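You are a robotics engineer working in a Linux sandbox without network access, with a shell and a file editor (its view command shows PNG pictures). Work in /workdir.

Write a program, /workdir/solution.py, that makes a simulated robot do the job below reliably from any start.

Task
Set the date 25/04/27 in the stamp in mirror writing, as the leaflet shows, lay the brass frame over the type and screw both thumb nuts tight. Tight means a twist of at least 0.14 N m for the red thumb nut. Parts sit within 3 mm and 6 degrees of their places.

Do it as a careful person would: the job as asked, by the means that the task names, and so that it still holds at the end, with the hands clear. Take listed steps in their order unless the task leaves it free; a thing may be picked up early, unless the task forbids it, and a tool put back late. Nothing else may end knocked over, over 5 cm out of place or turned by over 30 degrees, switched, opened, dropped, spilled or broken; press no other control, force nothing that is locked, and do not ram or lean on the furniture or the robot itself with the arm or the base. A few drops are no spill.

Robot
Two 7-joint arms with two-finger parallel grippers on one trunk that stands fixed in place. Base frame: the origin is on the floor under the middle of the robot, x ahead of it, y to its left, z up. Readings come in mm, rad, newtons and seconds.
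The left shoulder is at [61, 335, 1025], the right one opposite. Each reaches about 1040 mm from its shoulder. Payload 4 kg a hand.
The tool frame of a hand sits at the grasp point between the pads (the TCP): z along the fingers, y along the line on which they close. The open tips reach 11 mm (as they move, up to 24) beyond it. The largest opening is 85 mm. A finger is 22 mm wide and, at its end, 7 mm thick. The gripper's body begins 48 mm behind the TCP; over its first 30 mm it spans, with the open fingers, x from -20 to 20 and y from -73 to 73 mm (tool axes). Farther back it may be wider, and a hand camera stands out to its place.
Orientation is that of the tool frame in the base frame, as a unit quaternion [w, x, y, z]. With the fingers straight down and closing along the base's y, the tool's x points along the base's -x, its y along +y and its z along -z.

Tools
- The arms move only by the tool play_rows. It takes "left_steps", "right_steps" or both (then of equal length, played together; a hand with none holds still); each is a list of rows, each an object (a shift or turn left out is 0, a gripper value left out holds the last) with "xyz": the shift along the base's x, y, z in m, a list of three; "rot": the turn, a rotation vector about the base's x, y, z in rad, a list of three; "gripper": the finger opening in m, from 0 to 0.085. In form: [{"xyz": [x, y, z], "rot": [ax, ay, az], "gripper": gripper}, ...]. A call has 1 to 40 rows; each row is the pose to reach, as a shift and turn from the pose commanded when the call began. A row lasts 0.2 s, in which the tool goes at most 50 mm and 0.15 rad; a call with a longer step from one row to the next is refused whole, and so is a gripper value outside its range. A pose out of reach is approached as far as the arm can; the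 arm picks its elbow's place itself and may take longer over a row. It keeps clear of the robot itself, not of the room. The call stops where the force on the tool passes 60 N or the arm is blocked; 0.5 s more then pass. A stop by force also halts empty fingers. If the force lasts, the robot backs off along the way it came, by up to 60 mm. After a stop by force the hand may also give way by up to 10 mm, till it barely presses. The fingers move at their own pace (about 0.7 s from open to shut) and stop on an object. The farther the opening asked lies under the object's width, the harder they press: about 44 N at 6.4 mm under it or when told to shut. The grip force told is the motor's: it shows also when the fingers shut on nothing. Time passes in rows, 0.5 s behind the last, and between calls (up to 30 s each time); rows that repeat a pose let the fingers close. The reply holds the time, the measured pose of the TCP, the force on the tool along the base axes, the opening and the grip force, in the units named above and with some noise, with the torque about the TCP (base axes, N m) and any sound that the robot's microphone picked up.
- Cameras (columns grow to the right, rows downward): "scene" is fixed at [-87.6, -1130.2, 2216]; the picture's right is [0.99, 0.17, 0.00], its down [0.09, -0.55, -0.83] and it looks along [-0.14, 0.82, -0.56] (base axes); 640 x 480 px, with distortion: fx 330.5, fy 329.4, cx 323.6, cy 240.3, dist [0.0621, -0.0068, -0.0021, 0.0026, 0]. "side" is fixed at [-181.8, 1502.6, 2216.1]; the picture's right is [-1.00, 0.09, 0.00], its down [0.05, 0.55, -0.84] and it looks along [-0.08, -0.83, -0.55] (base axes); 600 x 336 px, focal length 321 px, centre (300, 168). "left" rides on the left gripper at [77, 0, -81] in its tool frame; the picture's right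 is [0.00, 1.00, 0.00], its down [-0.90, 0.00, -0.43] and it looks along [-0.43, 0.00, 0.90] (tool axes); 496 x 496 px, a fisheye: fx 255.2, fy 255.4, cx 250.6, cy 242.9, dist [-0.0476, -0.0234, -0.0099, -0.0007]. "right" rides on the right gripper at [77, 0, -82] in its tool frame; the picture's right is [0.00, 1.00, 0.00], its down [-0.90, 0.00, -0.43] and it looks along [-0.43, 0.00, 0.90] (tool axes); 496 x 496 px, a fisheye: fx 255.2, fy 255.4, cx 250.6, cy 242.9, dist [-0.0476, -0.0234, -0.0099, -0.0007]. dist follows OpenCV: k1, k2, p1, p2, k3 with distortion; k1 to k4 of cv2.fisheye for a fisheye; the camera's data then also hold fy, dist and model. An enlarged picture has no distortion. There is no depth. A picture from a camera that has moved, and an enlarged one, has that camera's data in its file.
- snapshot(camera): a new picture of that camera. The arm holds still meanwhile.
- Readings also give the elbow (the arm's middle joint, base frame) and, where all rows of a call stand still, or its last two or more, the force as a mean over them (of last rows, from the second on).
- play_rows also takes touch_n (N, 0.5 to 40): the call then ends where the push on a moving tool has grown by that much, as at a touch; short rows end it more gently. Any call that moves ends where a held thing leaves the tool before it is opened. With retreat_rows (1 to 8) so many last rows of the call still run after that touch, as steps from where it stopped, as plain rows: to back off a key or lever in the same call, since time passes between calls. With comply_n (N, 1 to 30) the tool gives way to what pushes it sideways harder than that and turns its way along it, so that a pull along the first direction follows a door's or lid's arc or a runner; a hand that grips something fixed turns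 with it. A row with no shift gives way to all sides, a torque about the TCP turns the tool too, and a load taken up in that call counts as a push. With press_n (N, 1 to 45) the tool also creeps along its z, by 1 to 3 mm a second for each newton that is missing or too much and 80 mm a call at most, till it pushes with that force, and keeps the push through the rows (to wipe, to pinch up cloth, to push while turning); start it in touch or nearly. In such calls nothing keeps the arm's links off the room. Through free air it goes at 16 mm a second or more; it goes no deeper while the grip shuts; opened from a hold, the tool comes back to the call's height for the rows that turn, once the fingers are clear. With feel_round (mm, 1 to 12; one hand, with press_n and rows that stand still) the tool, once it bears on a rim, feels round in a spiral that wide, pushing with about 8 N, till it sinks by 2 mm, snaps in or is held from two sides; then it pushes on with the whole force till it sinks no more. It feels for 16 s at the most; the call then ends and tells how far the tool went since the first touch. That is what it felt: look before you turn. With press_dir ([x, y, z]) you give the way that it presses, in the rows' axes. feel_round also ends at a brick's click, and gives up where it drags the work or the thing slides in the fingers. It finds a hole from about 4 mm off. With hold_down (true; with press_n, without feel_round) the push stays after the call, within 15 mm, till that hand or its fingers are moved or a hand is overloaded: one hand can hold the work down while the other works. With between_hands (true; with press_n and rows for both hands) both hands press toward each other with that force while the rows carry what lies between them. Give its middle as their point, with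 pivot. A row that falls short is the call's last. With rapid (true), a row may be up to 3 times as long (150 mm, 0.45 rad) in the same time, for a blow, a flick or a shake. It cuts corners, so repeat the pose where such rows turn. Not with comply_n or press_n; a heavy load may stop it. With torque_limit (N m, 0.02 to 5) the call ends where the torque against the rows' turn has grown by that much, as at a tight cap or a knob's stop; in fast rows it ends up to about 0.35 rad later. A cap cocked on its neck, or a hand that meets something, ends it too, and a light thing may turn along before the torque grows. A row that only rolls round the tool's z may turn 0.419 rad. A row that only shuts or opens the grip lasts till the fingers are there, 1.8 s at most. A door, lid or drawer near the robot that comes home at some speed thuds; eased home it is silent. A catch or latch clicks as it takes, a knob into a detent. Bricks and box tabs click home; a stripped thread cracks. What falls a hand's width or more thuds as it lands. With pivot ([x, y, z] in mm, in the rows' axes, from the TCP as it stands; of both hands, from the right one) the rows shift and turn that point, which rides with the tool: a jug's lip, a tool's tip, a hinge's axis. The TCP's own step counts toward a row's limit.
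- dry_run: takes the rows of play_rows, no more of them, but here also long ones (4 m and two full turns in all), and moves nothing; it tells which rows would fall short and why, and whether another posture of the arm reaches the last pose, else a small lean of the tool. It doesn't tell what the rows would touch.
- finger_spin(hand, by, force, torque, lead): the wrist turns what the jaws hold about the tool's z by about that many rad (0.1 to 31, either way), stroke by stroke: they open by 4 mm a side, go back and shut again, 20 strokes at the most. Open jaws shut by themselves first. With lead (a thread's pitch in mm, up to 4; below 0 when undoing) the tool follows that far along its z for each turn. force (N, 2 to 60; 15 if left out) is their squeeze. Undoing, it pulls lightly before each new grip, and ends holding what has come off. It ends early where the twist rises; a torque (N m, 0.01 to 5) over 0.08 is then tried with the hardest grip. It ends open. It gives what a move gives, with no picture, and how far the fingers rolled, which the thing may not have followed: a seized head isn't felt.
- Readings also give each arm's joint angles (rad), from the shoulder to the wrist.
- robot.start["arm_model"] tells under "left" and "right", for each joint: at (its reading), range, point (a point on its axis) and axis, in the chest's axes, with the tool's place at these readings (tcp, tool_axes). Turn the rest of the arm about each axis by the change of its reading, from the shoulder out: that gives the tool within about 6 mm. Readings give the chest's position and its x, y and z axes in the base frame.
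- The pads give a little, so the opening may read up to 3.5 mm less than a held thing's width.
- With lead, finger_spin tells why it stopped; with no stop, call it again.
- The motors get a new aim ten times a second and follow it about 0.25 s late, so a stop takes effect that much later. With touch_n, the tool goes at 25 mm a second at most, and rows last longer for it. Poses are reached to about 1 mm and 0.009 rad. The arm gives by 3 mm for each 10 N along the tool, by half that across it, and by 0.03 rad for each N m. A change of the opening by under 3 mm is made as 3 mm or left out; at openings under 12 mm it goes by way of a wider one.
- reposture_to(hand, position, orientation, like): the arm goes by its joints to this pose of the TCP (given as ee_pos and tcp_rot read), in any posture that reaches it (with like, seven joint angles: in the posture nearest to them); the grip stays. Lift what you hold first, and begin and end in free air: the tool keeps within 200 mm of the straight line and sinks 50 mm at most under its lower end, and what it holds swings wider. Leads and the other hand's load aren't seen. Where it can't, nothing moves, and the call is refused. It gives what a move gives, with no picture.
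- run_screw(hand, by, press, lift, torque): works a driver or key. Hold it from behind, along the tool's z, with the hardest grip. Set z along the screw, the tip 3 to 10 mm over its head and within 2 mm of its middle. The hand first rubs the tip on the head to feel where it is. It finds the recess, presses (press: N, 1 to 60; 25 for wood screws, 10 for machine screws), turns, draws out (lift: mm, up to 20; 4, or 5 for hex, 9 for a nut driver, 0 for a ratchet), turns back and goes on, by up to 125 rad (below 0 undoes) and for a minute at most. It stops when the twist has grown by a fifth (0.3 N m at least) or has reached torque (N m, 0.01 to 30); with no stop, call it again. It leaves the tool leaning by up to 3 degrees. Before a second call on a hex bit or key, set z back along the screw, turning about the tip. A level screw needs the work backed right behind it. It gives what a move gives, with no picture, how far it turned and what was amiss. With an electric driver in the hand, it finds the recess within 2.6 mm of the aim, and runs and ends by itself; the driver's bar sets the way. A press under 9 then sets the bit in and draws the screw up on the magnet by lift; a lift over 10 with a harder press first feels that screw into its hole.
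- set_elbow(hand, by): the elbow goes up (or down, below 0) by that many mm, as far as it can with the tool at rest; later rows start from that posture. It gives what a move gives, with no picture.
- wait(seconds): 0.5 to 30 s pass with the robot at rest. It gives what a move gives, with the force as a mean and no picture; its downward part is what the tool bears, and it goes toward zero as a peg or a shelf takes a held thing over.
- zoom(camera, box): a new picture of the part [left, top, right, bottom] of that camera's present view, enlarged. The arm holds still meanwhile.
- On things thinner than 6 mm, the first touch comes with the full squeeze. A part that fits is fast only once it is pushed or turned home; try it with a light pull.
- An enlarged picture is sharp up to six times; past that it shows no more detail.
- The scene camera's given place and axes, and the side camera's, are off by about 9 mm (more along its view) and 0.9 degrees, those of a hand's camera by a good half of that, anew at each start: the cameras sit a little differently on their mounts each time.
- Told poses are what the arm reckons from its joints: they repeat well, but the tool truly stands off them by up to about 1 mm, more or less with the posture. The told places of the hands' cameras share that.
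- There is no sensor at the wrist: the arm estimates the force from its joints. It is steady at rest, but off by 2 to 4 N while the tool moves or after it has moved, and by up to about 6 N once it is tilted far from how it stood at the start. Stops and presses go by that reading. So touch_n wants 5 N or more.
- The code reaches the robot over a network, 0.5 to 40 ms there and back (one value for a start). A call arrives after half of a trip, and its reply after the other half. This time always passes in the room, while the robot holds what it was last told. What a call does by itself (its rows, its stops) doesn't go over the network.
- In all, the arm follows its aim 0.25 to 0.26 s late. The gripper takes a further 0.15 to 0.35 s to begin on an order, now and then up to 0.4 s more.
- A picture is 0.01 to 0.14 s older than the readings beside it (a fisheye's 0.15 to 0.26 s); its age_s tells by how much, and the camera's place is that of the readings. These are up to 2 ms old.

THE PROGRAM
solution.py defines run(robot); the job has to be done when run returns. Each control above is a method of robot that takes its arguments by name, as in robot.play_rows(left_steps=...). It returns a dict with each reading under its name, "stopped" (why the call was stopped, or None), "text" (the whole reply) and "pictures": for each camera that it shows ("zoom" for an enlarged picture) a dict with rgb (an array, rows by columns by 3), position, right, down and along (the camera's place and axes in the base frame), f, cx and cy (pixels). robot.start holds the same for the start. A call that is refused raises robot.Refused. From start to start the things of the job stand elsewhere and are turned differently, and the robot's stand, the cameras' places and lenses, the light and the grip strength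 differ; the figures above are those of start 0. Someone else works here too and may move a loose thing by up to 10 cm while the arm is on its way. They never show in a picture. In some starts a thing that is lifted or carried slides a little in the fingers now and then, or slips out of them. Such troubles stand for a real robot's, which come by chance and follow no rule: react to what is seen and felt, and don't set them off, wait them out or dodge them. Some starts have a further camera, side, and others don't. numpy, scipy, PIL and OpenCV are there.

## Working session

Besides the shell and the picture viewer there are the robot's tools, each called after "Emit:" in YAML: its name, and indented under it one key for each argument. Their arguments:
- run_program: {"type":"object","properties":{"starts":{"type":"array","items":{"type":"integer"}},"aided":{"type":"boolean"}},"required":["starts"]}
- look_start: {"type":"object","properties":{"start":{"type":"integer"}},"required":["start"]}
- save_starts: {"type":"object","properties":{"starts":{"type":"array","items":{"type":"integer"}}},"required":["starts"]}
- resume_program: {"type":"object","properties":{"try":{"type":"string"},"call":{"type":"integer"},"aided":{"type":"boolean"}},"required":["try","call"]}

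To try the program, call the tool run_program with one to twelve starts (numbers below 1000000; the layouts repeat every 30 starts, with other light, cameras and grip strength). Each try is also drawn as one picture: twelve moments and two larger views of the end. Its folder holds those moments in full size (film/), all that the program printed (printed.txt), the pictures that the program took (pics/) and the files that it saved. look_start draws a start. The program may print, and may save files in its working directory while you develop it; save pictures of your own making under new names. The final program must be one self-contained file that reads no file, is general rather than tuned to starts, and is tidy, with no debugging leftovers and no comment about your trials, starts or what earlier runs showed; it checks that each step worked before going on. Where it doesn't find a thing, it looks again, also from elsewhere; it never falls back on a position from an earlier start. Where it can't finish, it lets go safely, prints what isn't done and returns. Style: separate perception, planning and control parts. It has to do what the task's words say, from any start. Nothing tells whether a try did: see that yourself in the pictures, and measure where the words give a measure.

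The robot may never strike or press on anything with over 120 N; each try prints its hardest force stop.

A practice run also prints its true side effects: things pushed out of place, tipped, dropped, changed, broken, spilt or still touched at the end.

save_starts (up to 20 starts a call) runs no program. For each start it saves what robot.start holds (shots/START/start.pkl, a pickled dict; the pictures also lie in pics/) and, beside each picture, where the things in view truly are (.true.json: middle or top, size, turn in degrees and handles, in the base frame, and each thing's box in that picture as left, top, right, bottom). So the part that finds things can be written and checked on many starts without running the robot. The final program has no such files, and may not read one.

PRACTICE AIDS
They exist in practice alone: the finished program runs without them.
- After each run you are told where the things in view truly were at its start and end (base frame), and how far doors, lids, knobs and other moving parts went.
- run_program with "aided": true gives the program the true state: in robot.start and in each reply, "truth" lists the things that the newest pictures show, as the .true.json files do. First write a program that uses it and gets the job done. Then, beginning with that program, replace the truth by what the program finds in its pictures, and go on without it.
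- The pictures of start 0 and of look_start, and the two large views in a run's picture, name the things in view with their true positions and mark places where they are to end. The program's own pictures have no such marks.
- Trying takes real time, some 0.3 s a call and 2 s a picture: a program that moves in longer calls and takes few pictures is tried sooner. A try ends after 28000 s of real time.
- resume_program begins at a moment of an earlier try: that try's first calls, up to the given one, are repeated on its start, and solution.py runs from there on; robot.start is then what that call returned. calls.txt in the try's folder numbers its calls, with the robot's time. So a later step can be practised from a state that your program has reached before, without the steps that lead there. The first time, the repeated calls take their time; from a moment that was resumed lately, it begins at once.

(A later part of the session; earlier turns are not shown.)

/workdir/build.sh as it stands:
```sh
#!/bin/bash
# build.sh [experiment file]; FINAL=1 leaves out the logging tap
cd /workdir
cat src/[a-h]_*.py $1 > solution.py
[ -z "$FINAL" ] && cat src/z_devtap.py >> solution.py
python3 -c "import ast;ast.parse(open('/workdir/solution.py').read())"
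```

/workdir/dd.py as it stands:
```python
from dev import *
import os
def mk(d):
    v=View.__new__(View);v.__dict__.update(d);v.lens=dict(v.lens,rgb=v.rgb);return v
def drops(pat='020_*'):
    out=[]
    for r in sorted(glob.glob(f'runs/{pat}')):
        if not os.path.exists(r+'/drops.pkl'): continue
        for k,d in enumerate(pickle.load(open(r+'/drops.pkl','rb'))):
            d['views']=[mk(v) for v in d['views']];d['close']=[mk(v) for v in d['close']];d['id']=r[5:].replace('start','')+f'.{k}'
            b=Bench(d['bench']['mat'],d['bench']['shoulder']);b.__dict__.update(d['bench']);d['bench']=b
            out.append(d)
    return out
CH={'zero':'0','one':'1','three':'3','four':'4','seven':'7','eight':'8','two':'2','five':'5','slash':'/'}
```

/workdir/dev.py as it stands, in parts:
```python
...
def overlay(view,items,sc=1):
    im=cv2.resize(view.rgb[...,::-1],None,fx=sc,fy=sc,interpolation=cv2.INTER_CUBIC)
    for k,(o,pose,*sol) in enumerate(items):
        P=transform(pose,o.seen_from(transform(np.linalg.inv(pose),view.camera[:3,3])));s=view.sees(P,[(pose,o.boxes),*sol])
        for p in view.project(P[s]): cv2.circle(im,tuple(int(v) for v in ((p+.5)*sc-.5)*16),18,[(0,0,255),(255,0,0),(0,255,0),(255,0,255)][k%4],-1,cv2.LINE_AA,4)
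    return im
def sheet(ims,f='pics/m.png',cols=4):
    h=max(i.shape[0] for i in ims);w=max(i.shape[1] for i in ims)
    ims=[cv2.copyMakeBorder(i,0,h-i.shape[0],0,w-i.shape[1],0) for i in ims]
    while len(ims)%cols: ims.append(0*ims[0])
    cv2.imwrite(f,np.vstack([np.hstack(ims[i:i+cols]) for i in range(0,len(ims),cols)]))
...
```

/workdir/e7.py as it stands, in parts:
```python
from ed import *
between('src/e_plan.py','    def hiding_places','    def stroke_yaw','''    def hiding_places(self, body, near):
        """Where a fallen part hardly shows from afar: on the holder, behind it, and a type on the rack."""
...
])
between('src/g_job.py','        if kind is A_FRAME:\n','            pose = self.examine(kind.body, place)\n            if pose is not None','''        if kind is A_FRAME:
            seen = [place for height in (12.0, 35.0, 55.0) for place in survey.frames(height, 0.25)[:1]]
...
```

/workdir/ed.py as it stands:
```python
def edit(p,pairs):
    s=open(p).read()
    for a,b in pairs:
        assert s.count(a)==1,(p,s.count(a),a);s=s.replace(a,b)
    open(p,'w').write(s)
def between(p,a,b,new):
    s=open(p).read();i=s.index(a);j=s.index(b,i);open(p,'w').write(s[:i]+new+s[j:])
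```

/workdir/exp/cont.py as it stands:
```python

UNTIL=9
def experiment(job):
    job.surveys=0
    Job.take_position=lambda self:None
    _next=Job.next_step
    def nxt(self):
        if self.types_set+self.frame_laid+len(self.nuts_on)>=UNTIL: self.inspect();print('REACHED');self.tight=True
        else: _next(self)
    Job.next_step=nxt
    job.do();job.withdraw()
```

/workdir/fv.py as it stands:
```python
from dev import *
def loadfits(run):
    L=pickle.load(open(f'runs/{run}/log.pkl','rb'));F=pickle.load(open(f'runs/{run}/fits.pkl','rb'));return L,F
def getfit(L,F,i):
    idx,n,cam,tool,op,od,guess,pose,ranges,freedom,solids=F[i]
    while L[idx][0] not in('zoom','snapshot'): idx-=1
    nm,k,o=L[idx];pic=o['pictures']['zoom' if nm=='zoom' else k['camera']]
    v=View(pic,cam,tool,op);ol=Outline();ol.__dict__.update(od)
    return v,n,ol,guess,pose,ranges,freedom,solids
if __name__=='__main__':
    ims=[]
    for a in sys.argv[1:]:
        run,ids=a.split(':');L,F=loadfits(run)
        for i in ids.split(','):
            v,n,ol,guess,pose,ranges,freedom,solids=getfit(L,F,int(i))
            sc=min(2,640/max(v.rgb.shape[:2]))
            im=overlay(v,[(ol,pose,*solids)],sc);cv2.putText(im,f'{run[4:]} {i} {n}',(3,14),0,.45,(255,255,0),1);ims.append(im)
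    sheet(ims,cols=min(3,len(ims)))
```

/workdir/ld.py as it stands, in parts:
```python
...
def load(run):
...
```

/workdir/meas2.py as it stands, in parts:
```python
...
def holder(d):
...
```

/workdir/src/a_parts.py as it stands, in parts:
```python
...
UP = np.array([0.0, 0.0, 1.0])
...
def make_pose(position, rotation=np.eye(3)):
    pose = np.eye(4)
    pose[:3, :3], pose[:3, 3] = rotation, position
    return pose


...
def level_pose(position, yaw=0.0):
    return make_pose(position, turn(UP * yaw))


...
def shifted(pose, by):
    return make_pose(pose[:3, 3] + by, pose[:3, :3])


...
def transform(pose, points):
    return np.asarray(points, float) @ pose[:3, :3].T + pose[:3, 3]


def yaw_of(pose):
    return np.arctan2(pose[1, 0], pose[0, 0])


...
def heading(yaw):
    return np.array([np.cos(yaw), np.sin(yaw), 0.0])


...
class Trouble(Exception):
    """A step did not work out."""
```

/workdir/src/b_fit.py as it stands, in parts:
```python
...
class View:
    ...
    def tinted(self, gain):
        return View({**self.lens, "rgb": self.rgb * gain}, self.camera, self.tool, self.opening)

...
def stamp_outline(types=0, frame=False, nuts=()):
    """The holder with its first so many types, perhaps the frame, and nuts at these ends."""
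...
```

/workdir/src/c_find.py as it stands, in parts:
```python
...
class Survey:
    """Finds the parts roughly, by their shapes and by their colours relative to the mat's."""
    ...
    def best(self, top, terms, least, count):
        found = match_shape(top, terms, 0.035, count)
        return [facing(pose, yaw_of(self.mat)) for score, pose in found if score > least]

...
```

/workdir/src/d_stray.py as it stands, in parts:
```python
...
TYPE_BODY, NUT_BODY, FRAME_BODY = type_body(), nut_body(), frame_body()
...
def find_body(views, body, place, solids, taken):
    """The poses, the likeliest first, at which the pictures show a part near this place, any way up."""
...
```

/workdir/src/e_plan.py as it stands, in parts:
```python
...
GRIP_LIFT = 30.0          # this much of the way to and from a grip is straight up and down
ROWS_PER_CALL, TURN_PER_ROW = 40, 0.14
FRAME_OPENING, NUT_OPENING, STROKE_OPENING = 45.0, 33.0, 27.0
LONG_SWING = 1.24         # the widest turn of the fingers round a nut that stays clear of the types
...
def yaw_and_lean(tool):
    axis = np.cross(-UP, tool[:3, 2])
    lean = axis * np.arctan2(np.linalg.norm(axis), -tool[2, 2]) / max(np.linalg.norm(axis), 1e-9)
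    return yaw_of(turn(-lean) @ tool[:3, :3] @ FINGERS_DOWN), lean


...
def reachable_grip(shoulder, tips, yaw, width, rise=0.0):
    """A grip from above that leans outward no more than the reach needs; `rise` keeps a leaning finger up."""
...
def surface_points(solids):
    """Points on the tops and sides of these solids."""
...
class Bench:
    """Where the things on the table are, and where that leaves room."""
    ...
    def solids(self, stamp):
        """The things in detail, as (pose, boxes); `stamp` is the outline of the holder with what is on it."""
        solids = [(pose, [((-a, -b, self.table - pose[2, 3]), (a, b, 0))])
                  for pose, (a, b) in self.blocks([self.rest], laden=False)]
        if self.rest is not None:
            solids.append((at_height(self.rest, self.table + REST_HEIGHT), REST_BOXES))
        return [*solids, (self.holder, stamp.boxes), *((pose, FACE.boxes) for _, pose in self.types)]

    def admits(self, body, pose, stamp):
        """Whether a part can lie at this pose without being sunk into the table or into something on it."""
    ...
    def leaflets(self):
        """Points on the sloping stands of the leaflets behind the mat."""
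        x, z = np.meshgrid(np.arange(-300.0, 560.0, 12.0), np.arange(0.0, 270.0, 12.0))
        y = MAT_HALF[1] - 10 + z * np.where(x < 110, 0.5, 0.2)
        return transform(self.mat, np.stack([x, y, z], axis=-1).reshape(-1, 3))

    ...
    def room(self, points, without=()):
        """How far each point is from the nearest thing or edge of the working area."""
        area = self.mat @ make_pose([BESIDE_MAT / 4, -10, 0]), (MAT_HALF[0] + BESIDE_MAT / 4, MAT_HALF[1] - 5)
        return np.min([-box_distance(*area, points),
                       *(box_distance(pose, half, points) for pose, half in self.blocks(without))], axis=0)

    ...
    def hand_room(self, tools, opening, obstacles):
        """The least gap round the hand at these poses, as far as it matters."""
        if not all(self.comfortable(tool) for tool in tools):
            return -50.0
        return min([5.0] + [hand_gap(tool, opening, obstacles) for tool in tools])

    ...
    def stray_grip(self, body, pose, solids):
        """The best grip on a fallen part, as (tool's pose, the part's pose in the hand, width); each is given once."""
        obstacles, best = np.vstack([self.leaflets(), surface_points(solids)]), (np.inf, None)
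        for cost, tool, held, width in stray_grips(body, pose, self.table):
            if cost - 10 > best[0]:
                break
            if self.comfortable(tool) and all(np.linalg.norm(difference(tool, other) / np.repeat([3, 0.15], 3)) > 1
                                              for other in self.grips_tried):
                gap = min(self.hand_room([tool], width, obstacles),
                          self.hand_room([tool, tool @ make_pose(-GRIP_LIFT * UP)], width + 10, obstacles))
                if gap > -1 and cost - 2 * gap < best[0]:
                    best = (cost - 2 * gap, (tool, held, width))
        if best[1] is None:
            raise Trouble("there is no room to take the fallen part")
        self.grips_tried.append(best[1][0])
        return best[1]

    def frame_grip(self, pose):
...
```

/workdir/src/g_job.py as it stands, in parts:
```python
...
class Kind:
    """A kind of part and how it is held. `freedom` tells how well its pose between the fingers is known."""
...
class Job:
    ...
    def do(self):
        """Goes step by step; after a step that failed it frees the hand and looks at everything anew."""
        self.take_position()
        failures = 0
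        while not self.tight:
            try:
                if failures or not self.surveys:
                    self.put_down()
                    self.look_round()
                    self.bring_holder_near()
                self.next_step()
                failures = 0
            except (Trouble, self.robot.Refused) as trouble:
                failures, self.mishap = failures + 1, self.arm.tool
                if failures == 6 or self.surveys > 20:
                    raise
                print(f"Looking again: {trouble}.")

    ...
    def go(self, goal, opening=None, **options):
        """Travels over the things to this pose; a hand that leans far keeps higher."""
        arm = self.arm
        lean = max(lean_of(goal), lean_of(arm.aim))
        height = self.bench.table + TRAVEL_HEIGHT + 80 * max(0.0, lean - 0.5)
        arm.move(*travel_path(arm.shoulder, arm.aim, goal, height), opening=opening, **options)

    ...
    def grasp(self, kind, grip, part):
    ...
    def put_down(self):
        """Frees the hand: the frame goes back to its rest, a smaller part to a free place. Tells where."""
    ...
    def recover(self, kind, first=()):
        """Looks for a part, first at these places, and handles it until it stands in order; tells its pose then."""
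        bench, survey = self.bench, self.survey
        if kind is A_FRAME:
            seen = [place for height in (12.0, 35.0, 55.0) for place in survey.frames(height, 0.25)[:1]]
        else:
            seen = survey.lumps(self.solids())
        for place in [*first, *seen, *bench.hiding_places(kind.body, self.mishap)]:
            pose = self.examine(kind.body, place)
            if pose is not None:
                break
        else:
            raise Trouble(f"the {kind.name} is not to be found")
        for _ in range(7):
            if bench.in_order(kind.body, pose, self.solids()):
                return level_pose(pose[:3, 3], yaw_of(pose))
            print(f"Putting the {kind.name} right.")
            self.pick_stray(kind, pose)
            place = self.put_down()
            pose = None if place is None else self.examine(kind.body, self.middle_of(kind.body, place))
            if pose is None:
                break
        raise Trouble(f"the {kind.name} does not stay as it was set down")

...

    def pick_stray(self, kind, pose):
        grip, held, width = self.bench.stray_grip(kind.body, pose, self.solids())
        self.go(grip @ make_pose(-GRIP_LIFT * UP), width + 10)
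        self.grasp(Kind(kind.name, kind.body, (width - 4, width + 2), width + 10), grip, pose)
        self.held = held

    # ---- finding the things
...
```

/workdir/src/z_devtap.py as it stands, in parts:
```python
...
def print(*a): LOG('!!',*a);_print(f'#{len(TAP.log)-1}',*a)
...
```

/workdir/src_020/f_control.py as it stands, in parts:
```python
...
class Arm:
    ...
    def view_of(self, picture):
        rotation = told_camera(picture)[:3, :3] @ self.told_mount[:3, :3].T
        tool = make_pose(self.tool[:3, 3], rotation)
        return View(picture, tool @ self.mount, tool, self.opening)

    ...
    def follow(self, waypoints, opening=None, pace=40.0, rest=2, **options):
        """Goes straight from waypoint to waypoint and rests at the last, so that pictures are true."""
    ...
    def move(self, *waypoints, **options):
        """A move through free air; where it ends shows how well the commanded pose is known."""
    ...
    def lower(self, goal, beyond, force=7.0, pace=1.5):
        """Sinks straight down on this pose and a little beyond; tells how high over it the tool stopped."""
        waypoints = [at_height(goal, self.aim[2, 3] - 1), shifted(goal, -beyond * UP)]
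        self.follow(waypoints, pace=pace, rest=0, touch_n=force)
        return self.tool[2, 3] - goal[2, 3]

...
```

View /workdir/runs/026_start98/film.png

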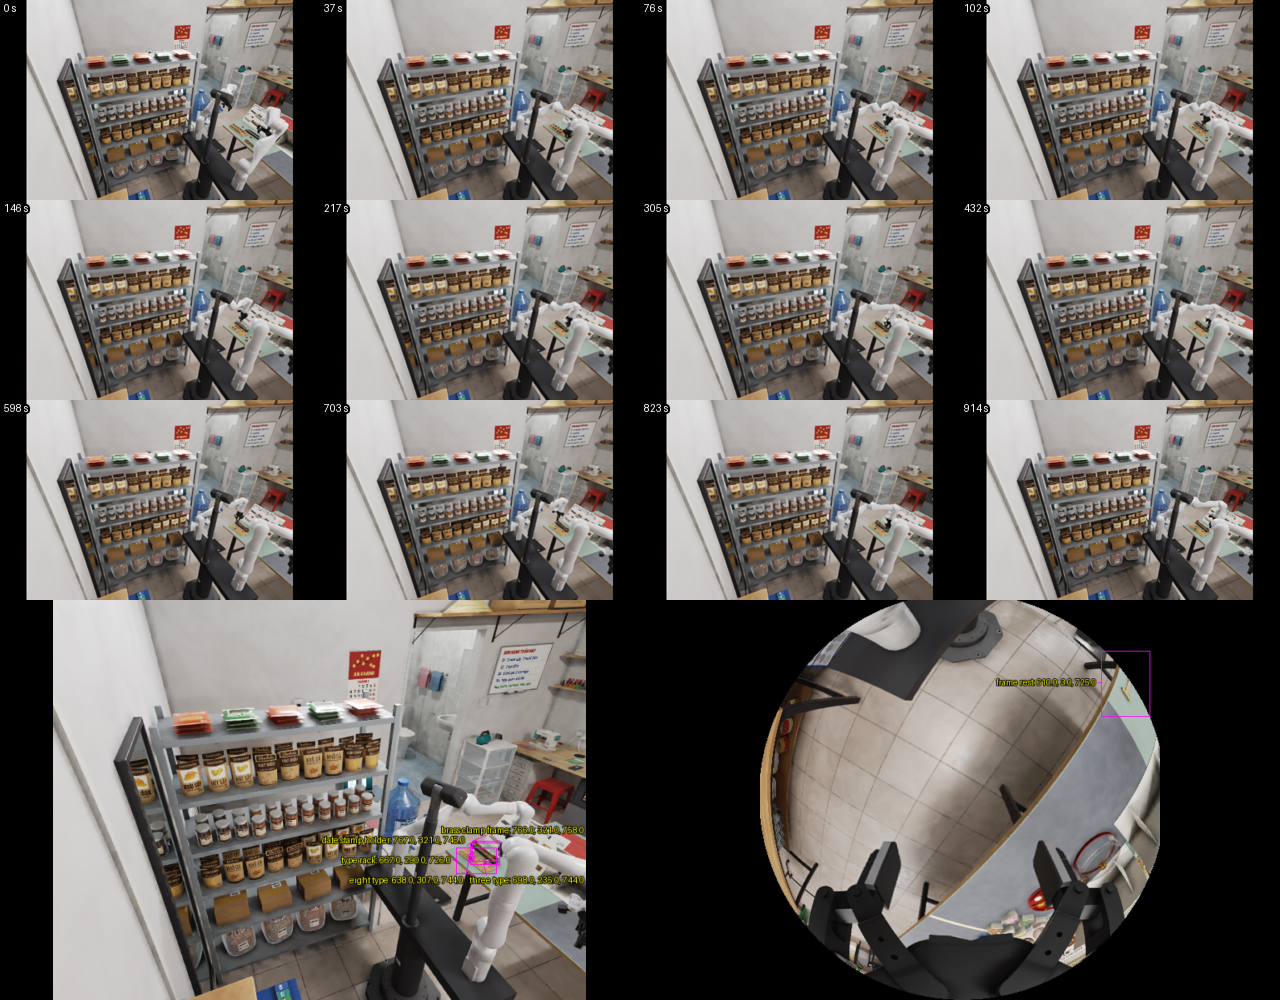

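```bash
cd /workdir && cat > ends.py <<'EOF'
import sys,glob,cv2,numpy as np
T=[]
for r in sys.argv[1:]:
    f=sorted(glob.glob(f'runs/{r}/pics/*_zoom.png'),key=lambda p:int(p.split('/')[-1].split('_')[0]))[-1]
    im=cv2.imread(f);im=cv2.resize(im,(int(im.shape[1]*420/im.shape[0]),420))
    w=im.shape[1];c=np.zeros((420,256,3),np.uint8);x=max(0,(w-256)//2);p=im[:,x:x+256];c[:,:p.shape[1]]=p
    cv2.putText(c,r.split('_')[1],(2,14),0,0.5,(0,255,255),1);T.append(c)
n=5 if len(T)<=10 else 6
while len(T)%n: T.append(T[0]*0)
cv2.imwrite('pics/ends.png',np.vstack([np.hstack(T[i:i+n]) for i in range(0,len(T),n)]))
EOF
python3 ends.py $(cd runs; ls -d 026_*)
```

```text
(no output)
```

View /workdir/pics/ends.png

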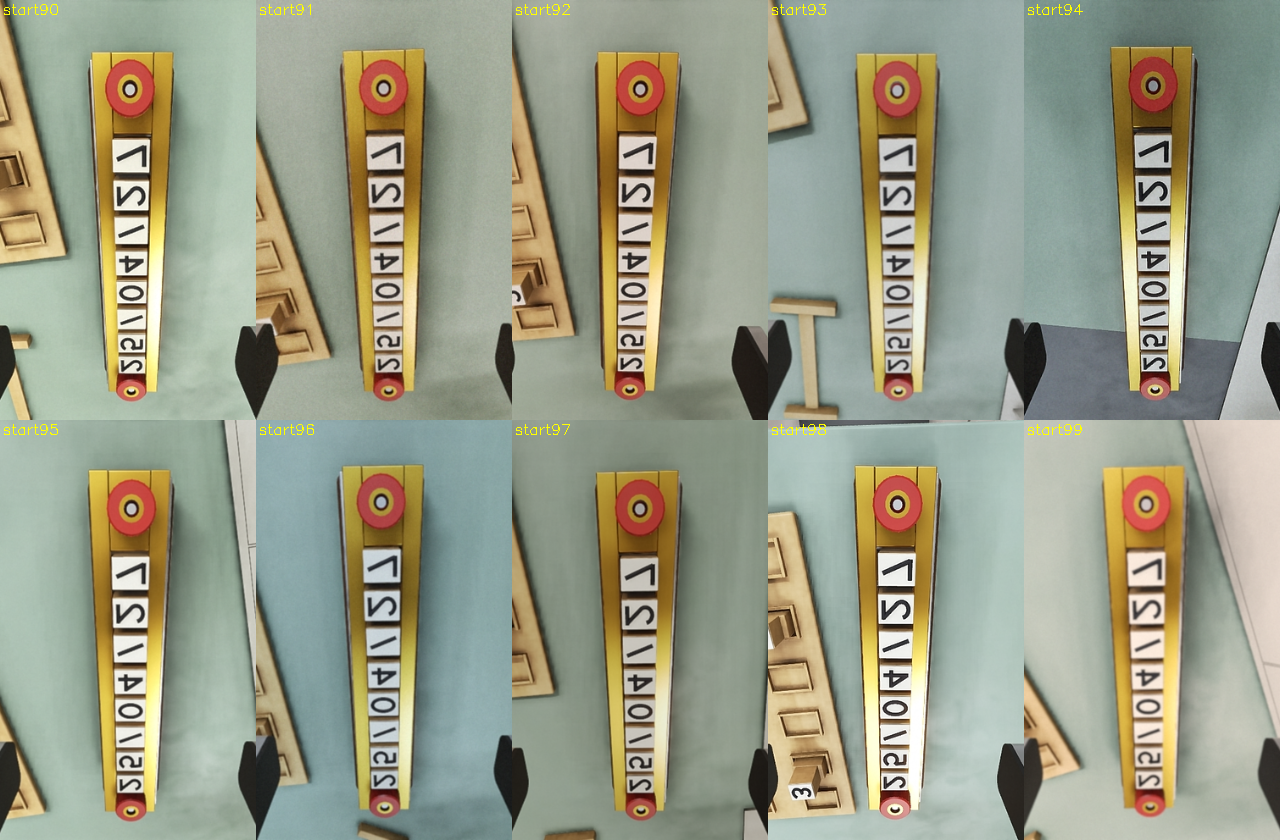

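```bash
cd /workdir && for r in runs/02[0-5]_*; do echo "$r drops=$(grep -c DROP $r/printed.txt) $(grep -o 'Looking again: .*\|Stopped: [^.]*\|REACHED' $r/printed.txt | sed 's/Looking again: //' | grep -v 'no longer in the hand' | sort | uniq -c | tr -s ' ' | tr '\n' ';')"; done; cat t40.py; cat t42.py
```

```text
runs/020_start0 drops=0 
runs/020_start1 drops=0 
runs/020_start2 drops=0 
runs/020_start3 drops=0 
runs/020_start6 drops=0 
runs/020_start9 drops=0 
runs/021_start1 drops=3  1 REACHED; 1 the arm was stopped: stopped in row 6 (left hand): the arm was blocked (upper arm on something outside); the commanded pose is now the measured one.; 1 the fingers shut to 0.0 mm instead of on the type '/'.;
runs/021_start3 drops=3  1 REACHED;
runs/021_start6 drops=3  1 REACHED;
runs/021_start9 drops=3  1 REACHED;
runs/022_start0 drops=1  1 Stopped: there is no room to take the fallen part; 4 there is no room to take the fallen part.;
runs/022_start10 drops=3  1 REACHED; 2 the nut did not lie as it should.;
runs/022_start12 drops=3  1 REACHED; 2 the nut did not lie as it should.;
runs/022_start4 drops=3  1 REACHED; 2 the nut did not lie as it should.;
runs/023_start0 drops=1  1 REACHED;
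runs/023_start11 drops=1  1 Stopped: there is no room to take the fallen part; 4 there is no room to take the fallen part.;
runs/023_start13 drops=3  1 Stopped: the frame is not to be found; 1 the fingers shut to 8.7 mm instead of on the frame.; 1 the frame is not to be found.;
runs/023_start16 drops=3  1 REACHED; 1 the arm was stopped: stopped in row 8 (right hand): the held thing left the tool; the commanded pose is now the measured one.;
runs/024_start11 drops=0  1 REACHED;
runs/025_start13 drops=0  1 the fingers shut to 9.9 mm instead of on the frame.; 4 there is no room to take the fallen part.;
from dev import *
def replay(r):
    L=pickle.load(open(r+'/log.pkl','rb'))
    class R: start=L[0][2]
    s=[k['camera'] for n,k,o in L if n=='zoom'][0];arm=Arm(R,s)
    def view(i):
        arm.reading=[o for n,k,o in L[:i+1] if n=='play_rows' and s+'_steps' in k][-1]
        n,k,o=L[i];return arm.view_of(o['pictures']['zoom' if n=='zoom' else s])
    z=[i for i,(n,k,o) in enumerate(L) if n=='zoom'][:2]
    V=[view(i) for i in z];fit=fit_fingers(V);arm.mount=np.linalg.inv(fit.pose)@V[0].camera
    return L,arm,view
def truth(L,i):
    t=L[i][2]['truth'];return t['things'] if isinstance(t,dict) else t
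if __name__=='__main__':
  ims=[]
  for r in sorted(glob.glob('runs/021_*')):
    L,arm,view=replay(r)
    for i in range(8,len(L)-1):
        if L[i][0]=='zoom' and L[i+1][0]=='zoom':
            rk=[x for x in truth(L,i) if x['name']=='type rack'][0]
            faces=level_pose([*rk['centre'][:2],759],np.radians(rk['yaw']))
            V=[view(i),view(i+1)];T=read_types(V,faces,RACK_HALF)
            top=TopView(V,faces,RACK_HALF,FACE_STEP);g=top.rgb.mean(axis=2)
            print(r[5:],i,[(c,round(read_face(top,g,top.pixel(p[:3,3]),[yaw_of(p)-yaw_of(faces)])[0],2)) for c,p in T if c=='/'],''.join(c for c,p in T))
            if i>len(L)-45:
                im=top.rgb[...,::-1].astype(np.uint8).copy()
                for c,p in T: cv2.putText(im,c,tuple((top.pixel(p[:3,3])+[14,0]).astype(int)),0,.5,(0,0,255),1)
                ims.append(im)
  sheet(ims,cols=2)
from dd import *
def finds(pat):
    for r in sorted(glob.glob(f'runs/{pat}')):
        for i,name,V,place,solids,taken,p,T in pickle.load(open(r+'/found.pkl','rb')):
            V=[mk(dict(v,rgb=v['rgb'].astype(np.float32))) for v in V]
            yield r[5:],i,{' type':TYPE_BODY,'nut':NUT_BODY,'clamp':FRAME_BODY}[name],V,place,solids,taken,p,T
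if __name__=='__main__':
    ims=[]
    for r,i,body,V,place,solids,taken,p,T in finds(sys.argv[1]):
        if p is None: continue
        f=fit_pose(V,body.outline,p,np.repeat([5,.3],3),solids,widths=[.3]);own,other=colour_match(V,body,f.pose,solids)
        e=np.linalg.norm(transform(p,body.middle)-T[0]['centre'])
        print(r,i,f'e={e:.1f} q={f.quality:.2f} n={f.count} own={own.mean():.2f} other={other.sum():.0f} merit={f.count*(f.quality-.4)+own.sum()+other.sum():.0f}')
        if e>4: ims+=[cv2.resize(overlay(View(dict(v.lens,rgb=v.rgb.clip(0,255).astype(np.uint8)),v.camera,v.tool,v.opening),[(body.outline,p)]),(400,400)) for v in V]
    if ims: sheet(ims,cols=3)
```

```bash
cd /workdir && cp -r src src_026 && python3 - <<'EOF'
from ed import *
edit('src/e_plan.py',[
('''        """The best grip on a fallen part, as (tool's pose, the part's pose in the hand, width); each is given once."""
''','''        """The best untried grip on a fallen part, as (tool's pose, the part's pose in the hand, width); or None."""
'''),
('''        if best[1] is None:
            raise Trouble("there is no room to take the fallen part")
        self.grips_tried.append(best[1][0])
        return best[1]
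''','''        if best[1] is not None:
            self.grips_tried.append(best[1][0])
        return best[1]

    def stray_drag(self, body, pose, solids):
        """How shut fingers on its top can draw a hemmed-in part into the open, as (tool's pose, shift)."""
        obstacles, points = np.vstack([self.leaflets(), surface_points(solids)]), transform(pose, body.outline.points)
        top, yaws = points[points[:, 2] > points[:, 2].max() - 1.5].mean(axis=0), np.arange(24) * np.pi / 12
        ways = sorted((DRAG_LENGTH * heading(yaw) for yaw in yaws),
                      key=lambda way: -self.room(np.vstack([points + way / 3, points + way])).mean())
        for way, ahead, yaw in product(ways[:6], (0.0, 0.15, 0.3), yaws):
            tool = reachable_grip(self.shoulder, top + ahead * way, yaw, 0.0)
            if self.hand_room([shifted(tool, by) for by in (GRIP_LIFT * UP, -UP, way - UP)], 0.0, obstacles) > 0.5:
                return tool, way
        raise Trouble("there is no room to take the fallen part")
'''),
('''ROWS_PER_CALL, TURN_PER_ROW = 40, 0.14
''','''DRAG_LENGTH = 25.0
ROWS_PER_CALL, TURN_PER_ROW = 40, 0.14
'''),
])
edit('src/g_job.py',[
('''            self.pick_stray(kind, pose)
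            place = self.put_down()
''','''            grip = bench.stray_grip(kind.body, pose, self.solids())
            place = self.drag_stray(kind, pose) if grip is None else self.move_stray(kind, pose, *grip)
'''),
('''    def pick_stray(self, kind, pose):
        grip, held, width = self.bench.stray_grip(kind.body, pose, self.solids())
        self.go(grip @ make_pose(-GRIP_LIFT * UP), width + 10)
        self.grasp(Kind(kind.name, kind.body, (width - 4, width + 2), width + 10), grip, pose)
        self.held = held
''','''    def move_stray(self, kind, pose, grip, held, width):
        self.go(grip @ make_pose(-GRIP_LIFT * UP), width + 10)
        self.grasp(Kind(kind.name, kind.body, (width - 4, width + 2), width + 10), grip, pose)
        self.held = held
        return self.put_down()

    def drag_stray(self, kind, pose):
        arm, (tool, way) = self.arm, self.bench.stray_drag(kind.body, pose, self.solids())
        self.go(shifted(tool, GRIP_LIFT * UP), 0.0)
        arm.lower(tool, 2.0)
        arm.follow([shifted(arm.aim, -UP), shifted(arm.aim, way - UP)], pace=3.0, touch_n=20.0)
        arm.move(shifted(arm.aim, GRIP_LIFT * UP))
        return shifted(pose, way)
'''),
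])
EOF
python3 mkresume.py 023_start13 183 exp/cont.py
```

```text
(no output)
```

Emit:
resume_program:
  try: "023_start13"
  call: 183
  aided: true

```text
start 13: the program ran to its end; ended at 517 s after 103 calls; force stops 0; side effects: none; picture: runs/027_start13/film.png
truly, at the start (base frame, mm): date stamp holder middle [410.0, -598.0, 745.0], turned -168.0 degrees; zero type middle [690.0, -219.0, 744.0], turned -124.0 degrees; two type middle [648.0, -283.0, 744.0], turned -124.0 degrees; two type middle [627.0, -314.0, 744.0], turned -124.0 degrees; four type middle [585.0, -378.0, 744.0], turned -124.0 degrees; five type middle [643.0, -188.0, 744.0], turned -124.0 degrees; seven type middle [622.0, -220.0, 744.0], turned -124.0 degrees; slash type middle [580.0, -283.0, 744.0], turned -124.0 degrees; slash type middle [559.0, -315.0, 744.0], turned -124.0 degrees; brass clamp frame middle [408.0, -425.0, 732.0], turned -137.0 degrees; red thumb nut middle [302.0, -458.0, 726.0], turned -24.0 degrees; red thumb nut middle [566.0, -476.0, 726.0], turned -32.0 degrees; drinking water tap middle [449.0, 138.0, 807.0], turned to 0.0 degrees (shut 0.0, open 25.0); mailer leaflet middle [475.0, -821.0, 853.0], turned 45.0 degrees; frame rest middle [408.0, -425.0, 725.0], turned -137.0 degrees; date stamp leaflet middle [783.0, -520.0, 853.0], turned -134.0 degrees
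truly, at the end (base frame, mm): date stamp holder middle [413.0, -598.0, 745.0], turned -168.0 degrees; zero type middle [405.0, -600.0, 760.0], turned -168.0 degrees; two type middle [457.0, -589.0, 760.0], turned -168.0 degrees; two type middle [352.0, -611.0, 760.0], turned -168.0 degrees; four type middle [422.0, -596.0, 760.0], turned -168.0 degrees; five type middle [370.0, -607.0, 760.0], turned -168.0 degrees; seven type middle [475.0, -585.0, 760.0], turned -168.0 degrees; slash type middle [440.0, -593.0, 760.0], turned -168.0 degrees; slash type middle [387.0, -604.0, 760.0], turned -168.0 degrees; brass clamp frame middle [413.0, -598.0, 758.0], turned -168.0 degrees; red thumb nut middle [302.0, -458.0, 726.0], turned -24.0 degrees; red thumb nut middle [566.0, -476.0, 726.0], turned -32.0 degrees; frame rest middle [408.0, -425.0, 725.0], turned -137.0 degrees; three type middle [606.0, -346.0, 744.0], turned -124.0 degrees; eight type middle [601.0, -252.0, 744.0], turned -124.0 degrees; type rack middle [614.0, -283.0, 726.0], turned -124.0 degrees
truly, parts that move: drinking water tap turns from 0 (shut) to 25 (open) degrees: 0 at the start, 0 to 0 on the way, 0 at the end
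#24 Putting the frame right.
#28 Looking again: the fingers shut to 9.3 mm instead of on the frame.
#46 Putting the frame right.
#50 Looking again: the fingers shut to 0.0 mm instead of on the frame.
#74 Putting the frame right.
#102 REACHED
```

```bash
cd /workdir && grep -c drag_stray runs/027_start13/log.txt; python3 -c "
import pickle
for s in pickle.load(open('runs/025_start13/states.pkl','rb')): print(s[0],s[1],end='; ')
"; echo; sed -n '182,186p;211,215p' runs/025_start13/calls.txt | cut -c1-150
```

```text
0
0 look_round; 12 bring_holder_near; 12 lay_frame; 29 look_round; 42 bring_holder_near; 42 lay_frame; 66 look_round; 78 bring_holder_near; 78 lay_frame; 90 look_round; 102 bring_holder_near; 102 lay_frame; 126 look_round; 138 bring_holder_near; 138 lay_frame; 162 look_round; 174 bring_holder_near; 174 lay_frame; 
182 282.6 s play_rows
183 282.6 s zoom
184 286.2 s play_rows
185 286.2 s snapshot
186 288.2 s play_rows
211 360.2 s play_rows
212 362.0 s play_rows
213 367.9 s play_rows
214 370.8 s play_rows
215 370.9 s snapshot
```

```bash
cd /workdir && python3 mkresume.py 025_start13 29 exp/cont.py
```

```text
Traceback (most recent call last):
  File "/workdir/mkresume.py", line 16, in <module>
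    lens={k:v for k,v in L[0][2]['pictures'][A['side']].items() if k!='rgb'}
                         ~~~~~~~~~~~~~~~~~~~^^^^^^^^^^^
KeyError: 'right'
```

Emit:
resume_program:
  try: "025_start13"
  call: 212
  aided: true

```text
start 13: the program ran to its end; ended at 820 s after 220 calls; force stops 0; side effects: none; picture: runs/028_start13/film.png
truly, at the start (base frame, mm): date stamp holder middle [410.0, -598.0, 745.0], turned -168.0 degrees; zero type middle [690.0, -219.0, 744.0], turned -124.0 degrees; two type middle [648.0, -283.0, 744.0], turned -124.0 degrees; two type middle [627.0, -314.0, 744.0], turned -124.0 degrees; four type middle [585.0, -378.0, 744.0], turned -124.0 degrees; five type middle [643.0, -188.0, 744.0], turned -124.0 degrees; seven type middle [622.0, -220.0, 744.0], turned -124.0 degrees; slash type middle [580.0, -283.0, 744.0], turned -124.0 degrees; slash type middle [559.0, -315.0, 744.0], turned -124.0 degrees; brass clamp frame middle [408.0, -425.0, 732.0], turned -137.0 degrees; red thumb nut middle [302.0, -458.0, 726.0], turned -24.0 degrees; red thumb nut middle [566.0, -476.0, 726.0], turned -32.0 degrees; drinking water tap middle [449.0, 138.0, 807.0], turned to 0.0 degrees (shut 0.0, open 25.0); mailer leaflet middle [475.0, -821.0, 853.0], turned 45.0 degrees; frame rest middle [408.0, -425.0, 725.0], turned -137.0 degrees; date stamp leaflet middle [783.0, -520.0, 853.0], turned -134.0 degrees
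truly, at the end (base frame, mm): date stamp holder middle [412.0, -600.0, 745.0], turned -168.0 degrees; zero type middle [403.0, -601.0, 760.0], turned -168.0 degrees; two type middle [456.0, -590.0, 760.0], turned -168.0 degrees; two type middle [350.0, -613.0, 760.0], turned -168.0 degrees; four type middle [420.0, -598.0, 760.0], turned -168.0 degrees; five type middle [368.0, -609.0, 760.0], turned -167.0 degrees; seven type middle [473.0, -586.0, 760.0], turned -168.0 degrees; slash type middle [438.0, -594.0, 760.0], turned -168.0 degrees; slash type middle [385.0, -605.0, 760.0], turned -168.0 degrees; brass clamp frame middle [421.0, -628.0, 737.0], turned -168.0 degrees; red thumb nut middle [302.0, -458.0, 726.0], turned -24.0 degrees; red thumb nut middle [566.0, -476.0, 726.0], turned -32.0 degrees; mailer leaflet middle [475.0, -821.0, 853.0], turned 45.0 degrees; frame rest middle [408.0, -425.0, 725.0], turned -137.0 degrees; drinking water tap middle [449.0, 138.0, 807.0], turned to 0.0 degrees (shut 0.0, open 25.0); clear tray cover middle [198.0, -1018.0, 759.0], turned -135.0 degrees
truly, parts that move: drinking water tap turns from 0 (shut) to 25 (open) degrees: 0 at the start, 0 to 0 on the way, 0 at the end
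#44 Putting the frame right.
#54 Looking again: the frame does not stay as it was set down.
#78 Putting the frame right.
#78 Looking again: there is no room to take the fallen part.
#102 Putting the frame right.
#102 Looking again: there is no room to take the fallen part.
#138 Putting the frame right.
#148 Looking again: the frame does not stay as it was set down.
#196 Looking again: the frame is not to be found.
#220 Putting the frame right.
#220 solution.py", line 2187, in g
    o=f(self,*a,**k)
  File "solution.py", line 1995, in lay_frame
    bench.frame = facing(self.recover(A_FRAME), yaw_of(bench.mat))
                         ~~~~~~~~~~~~^^^^^^^^^
  File "solution.py", line 2187, in g
    o=f(self,*a,**k)
  File "solution.py", line 1749, in recover
    place = self.drag_stray(kind, pose) if grip is None else self.move_stray(kind, pose, *grip)
            ~~~~~~~~~~~~~~~^^^^^^^^^^^^
  File "solution.py", line 2187, in g
    o=f(self,*a,**k)
  File "solution.py", line 1784, in drag_stray
    arm, (tool, way) = self.arm, self.bench.stray_drag(kind.body, pose, self.solids())
                                 ~~~~~~~~~~~~~~~~~~~~~^^^^^^^^^^^^^^^^^^^^^^^^^^^^^^^^
  File "solution.py", line 1405, in stray_drag
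    raise Trouble("there is no room to take the fallen part")
<run_path>.Trouble: there is no room to take the fallen part
```

```bash
cd /workdir && grep -A7 "> drag_stray" runs/028_start13/log.txt | cut -c1-330; sed -i "s/^lens=.*/lens={k:v for k,v in next(o['pictures'][A['side']] for n,k,o in L if A['side'] in o.get('pictures',{})).items() if k!='rgb'}/" mkresume.py; ls runs/028_start13/pics | sed -n 1,40p | grep png | tr '\n' ' '
```

```text
> drag_stray []
  #45 t=461.5 play_rows {'right_steps': 10} p=[417.2, -621.8, 812.4] F=[0.1, -0.8, -0.1] T=[0.19, -0.05, -0.21] w=0.0 g=16.1 j=[-1.02, 0.72, -0.51, 1.76, 0.47, 0.78, 1.86] 
> lower [2.0]
  #46 t=466.6 play_rows {'right_steps': 23, 'touch_n': 7.0} p=[417.3, -622.1, 780.3] F=[0.1, 1.2, 1.2] T=[-0.03, -0.14, 0.06] w=0.0 g=16.0 j=[-0.99, 0.78, -0.47, 1.78, 0.51, 0.71, 1.83] 
< lower -2.3138782805817755
  #47 t=469.8 play_rows {'right_steps': 13, 'touch_n': 20.0} p=[417.3, -646.6, 779.8] F=[1.0, 1.0, 0.2] T=[-0.08, 0.06, -0.02] w=0.0 g=15.8 j=[-1.03, 0.8, -0.48, 1.72, 0.5, 0.74, 1.88] 
  #48 t=470.9 play_rows {'right_steps': 3} p=[417.9, -647.5, 809.7] F=[-0.7, 1.2, 0.9] T=[-0.1, -0.14, -0.26] w=0.0 g=15.6 j=[-1.05, 0.75, -0.51, 1.7, 0.47, 0.81, 1.9] 
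> examine []
--
> drag_stray []
!! Looking again: there is no room to take the fallen part.
> put_down []
> look_round []
  #79 t=546.7 play_rows {'right_steps': 17} p=[595.3, -182.7, 930.7] F=[-0.6, 1.9, -0.6] T=[-0.35, -0.1, 0.07] w=85.3 g=0.0 j=[0.06, 0.71, -0.39, 1.26, 0.26, 1.22, 0.32] 
  #80 snapshot {'camera': 'right'}
  #81 t=548.7 play_rows {'right_steps': 7} p=[459.9, -316.5, 930.7] F=[0.0, 0.9, -0.5] T=[-0.16, -0.06, -0.07] w=85.3 g=0.1 j=[-0.28, 0.38, -0.42, 1.82, 0.18, 0.97, 0.56] 
  #82 snapshot {'camera': 'right'}
--
> drag_stray []
!! Looking again: there is no room to take the fallen part.
> put_down []
> look_round []
  #103 t=603.3 play_rows {'right_steps': 16} p=[594.3, -253.5, 930.4] F=[0.4, 1.7, 0.3] T=[-0.27, 0.0, -0.08] w=85.3 g=0.1 j=[0.01, 0.65, -0.24, 1.33, 0.16, 1.18, 0.52] 
  #104 snapshot {'camera': 'right'}
  #105 t=605.2 play_rows {'right_steps': 7} p=[459.4, -387.9, 930.2] F=[0.4, 1.9, 0.1] T=[-0.36, 0.11, -0.05] w=85.3 g=0.1 j=[-0.33, 0.37, -0.25, 1.82, 0.11, 0.96, 0.83] 
  #106 snapshot {'camera': 'right'}
--
> drag_stray []
  #139 t=676.9 play_rows {'right_steps': 10} p=[417.9, -622.3, 816.3] F=[0.9, -0.1, 1.8] T=[0.11, 0.14, -0.13] w=0.0 g=17.6 j=[-0.97, 0.7, -0.43, 1.76, 0.39, 0.78, 1.91] 
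> lower [2.0]
  #140 t=682.1 play_rows {'right_steps': 23, 'touch_n': 7.0} p=[417.7, -622.3, 784.6] F=[0.9, 2.3, 0.4] T=[-0.36, -0.1, -0.09] w=0.0 g=17.9 j=[-0.95, 0.75, -0.4, 1.78, 0.43, 0.7, 1.88] 
< lower -2.1015886822822267
  #141 t=685.2 play_rows {'right_steps': 13, 'touch_n': 20.0} p=[418.2, -647.2, 783.7] F=[0.6, 2.7, -0.8] T=[-0.42, 0.03, -0.11] w=0.0 g=17.9 j=[-0.98, 0.78, -0.4, 1.72, 0.43, 0.73, 1.93] 
  #142 t=686.3 play_rows {'right_steps': 3} p=[418.6, -647.7, 814.3] F=[0.2, 0.4, -1.5] T=[-0.12, -0.09, -0.12] w=0.0 g=18.0 j=[-1.0, 0.73, -0.43, 1.7, 0.4, 0.8, 1.95] 
> examine []
--
> drag_stray []
!! solution.py", line 2187, in g
    o=f(self,*a,**k)
  File "solution.py", line 1995, in lay_frame
    bench.frame = facing(self.recover(A_FRAME), yaw_of(bench.mat))
                         ~~~~~~~~~~~~^^^^^^^^^
  File "solution.py", line 2187, in g
    o=f(self,*a,**k)
256_right.png 258_right.png 260_right.png 262_zoom.png 264_zoom.png 266_zoom.png 269_zoom.png 271_zoom.png 273_zoom.png 275_zoom.png 277_zoom.png 279_zoom.png 282_zoom.png 284_zoom.png 286_zoom.png 288_zoom.png 290_zoom.png 292_zoom.png 295_zoom.png 297_zoom.png 
```

```bash
cd /workdir && cat > t50.py <<'EOF'
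from dev import *
import time
def resumed(r):
    L=pickle.load(open(f'runs/{r}/log.pkl','rb'));S=pickle.load(open(f'runs/{r}/states.pkl','rb'))
    def at(i):
        _,_,_,A,B,J=[s for s in S if s[0]<=i][-1]
        arm=Arm.__new__(Arm);arm.__dict__.update(A)
        b=Bench(B['mat'],B['shoulder']);b.__dict__.update(B);return arm,b,J
    def view(i):
        arm=at(i)[0];arm.reading=[o for n,k,o in L[:i+1] if n=='play_rows'][-1]
        n,k,o=L[i];return arm.view_of(o['pictures']['zoom' if n=='zoom' else arm.side])
    return L,at,view
if __name__=='__main__':
    L,at,view=resumed('028_start13');ims=[]
    for i in (44,78,102,138):
        arm,b,J=at(i);sn=[k for k in range(i) if L[k][0]=='snapshot'][-3:]
        gain=Survey([view(k) for k in sn],b.mat).gain
        V=[view(k).tinted(gain) for k in (i-4,i-2,i)];st=stamp_outline(8)
        place=level_pose([419,-626,740],np.radians(-168));t=time.time()
        P=find_body(V,FRAME_BODY,place,b.solids(st),[])
        print(i,round(time.time()-t),[(np.r_[transform(p,FRAME_BODY.middle),np.degrees(Rotation.from_matrix(p[:3,:3]).as_euler('xyz'))].round(0).tolist(),b.admits(FRAME_BODY,p,st)) for p in P[:3]])
        if i in(44,138): ims+=[cv2.resize(overlay(view(k),[(FRAME_BODY.outline,P[0])] if P else []),(420,420)) for k in (i-4,i-2,i)]
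    T=L[44][2]['truth'];T=T['things'] if isinstance(T,dict) else T
    print([x for x in T if 'clamp' in x['name']])
    sheet(ims,cols=3)
EOF
python3 t50.py
```

```text
44 5 [([420.0, -627.0, 737.0, -62.0, -1.0, -168.0], True), ([417.0, -628.0, 730.0, -69.0, 3.0, -168.0], False), ([422.0, -627.0, 741.0, -69.0, -7.0, -168.0], True)]
78 5 [([419.0, -627.0, 741.0, -57.0, -0.0, -168.0], True), ([416.0, -629.0, 732.0, -66.0, 6.0, -168.0], False), ([424.0, -627.0, 737.0, -68.0, -7.0, -168.0], False)]
102 5 [([418.0, -627.0, 741.0, -57.0, 0.0, -168.0], True), ([422.0, -626.0, 739.0, -57.0, -4.0, -168.0], True), ([417.0, -629.0, 732.0, -66.0, 7.0, -168.0], False)]
138 5 [([420.0, -628.0, 734.0, -71.0, -3.0, -169.0], False), ([429.0, -625.0, 739.0, -69.0, -10.0, -168.0], False), ([426.0, -626.0, 742.0, -69.0, -8.0, -168.0], False)]
[{'name': 'brass clamp frame', 'centre': [421.0, -628.0, 737.0], 'size': [208.0, 36.0, 5.0], 'yaw': -168.0, 'tilt': 62, 'foot_top_z': [720.0, 754.0]}]
```

View /workdir/pics/m.png

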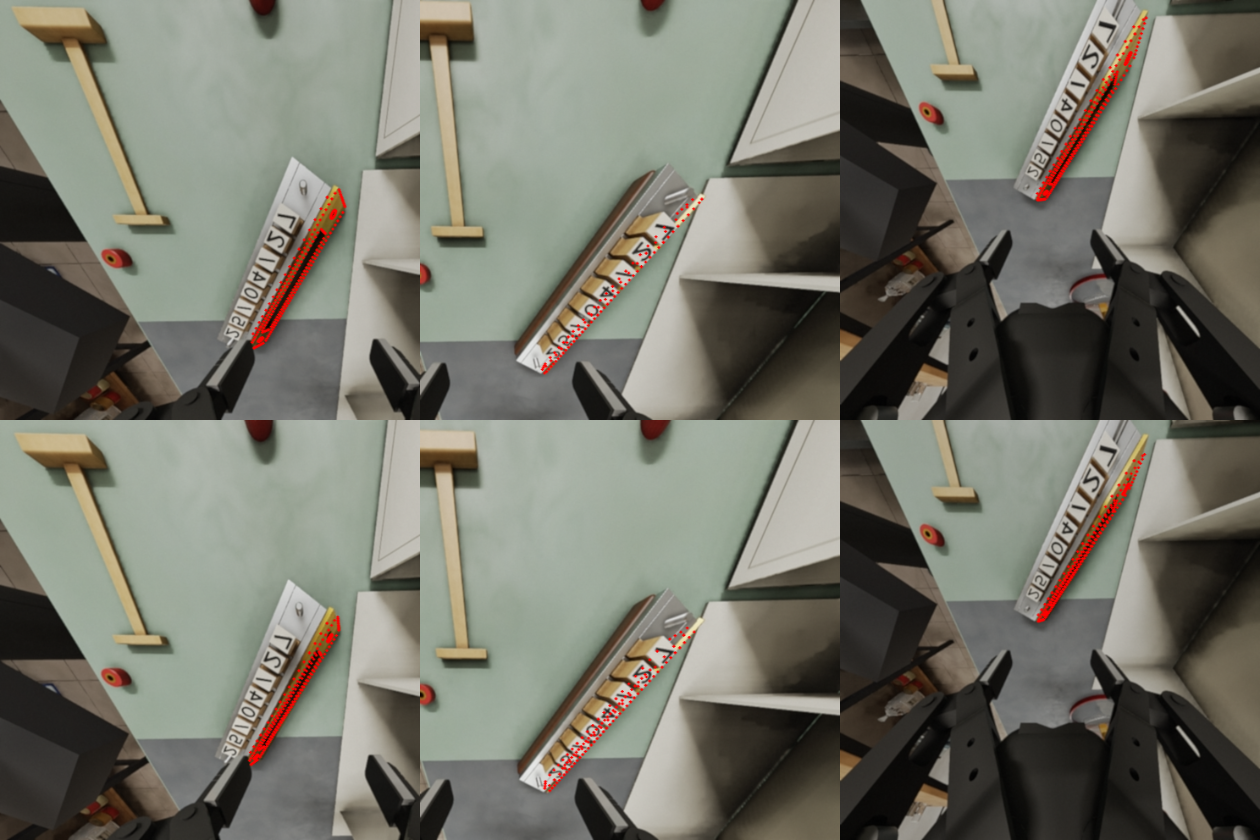

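```bash
cd /workdir && python3 - <<'EOF'
from ed import *
edit('src/e_plan.py',[
('''        for way, ahead, yaw in product(ways[:6], (0.0, 0.15, 0.3), yaws):
            tool = reachable_grip(self.shoulder, top + ahead * way, yaw, 0.0)
            if self.hand_room([shifted(tool, by) for by in (GRIP_LIFT * UP, -UP, way - UP)], 0.0, obstacles) > 0.5:
''','''        for way, ahead, yaw in product(ways[:6], (0.0, 0.1, 0.2, 0.3, 0.4), yaws):
            tool = reachable_grip(self.shoulder, top + ahead * way - 6 * UP, yaw, 0.0)
            if self.hand_room([tool, shifted(tool, GRIP_LIFT * UP), shifted(tool, way)], 0.0, obstacles) > 0.5:
'''),
])
edit('src/g_job.py',[('''        arm.lower(tool, 2.0)
''','''        arm.lower(tool, 4.0)
''')])
EOF
cat > t51.py <<'EOF'
from t50 import *
L,at,view=resumed('028_start13')
for i in (44,78,102):
    arm,b,J=at(i);sn=[k for k in range(i) if L[k][0]=='snapshot'][-3:]
    gain=Survey([view(k) for k in sn],b.mat).gain
    V=[view(k).tinted(gain) for k in (i-4,i-2,i)];st=stamp_outline(8)
    place=level_pose([419,-626,740],np.radians(-168));t=time.time()
    P=find_body(V,FRAME_BODY,place,b.solids(st),[])
    try:
        tool,way=b.stray_drag(FRAME_BODY,P[0],b.solids(st));print(i,transform(np.linalg.inv(b.holder),transform(tool,[0,0,24.2])).round(1),(way@b.holder[:3,:3]).round(0),np.degrees(yaw_and_lean(tool)[0]-yaw_of(b.holder)).round(),time.time()-t)
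    except Trouble as e: print(i,e)
EOF
./build.sh; python3 t51.py
```

```text
44 [39.  31.5 -5.7] [ 5. 24.  0.] 182.0 6.782064914703369
78 there is no room to take the fallen part
102 there is no room to take the fallen part
```

```bash
cd /workdir && python3 mkresume.py 025_start13 29 exp/cont.py && tail -c 300 solution.py
```

```text
t(job):
    job.surveys=0
    Job.take_position=lambda self:None
    _next=Job.next_step
    def nxt(self):
        if self.types_set+self.frame_laid+len(self.nuts_on)>=UNTIL: self.inspect();print('REACHED');self.tight=True
        else: _next(self)
    Job.next_step=nxt
    job.do();job.withdraw()
```

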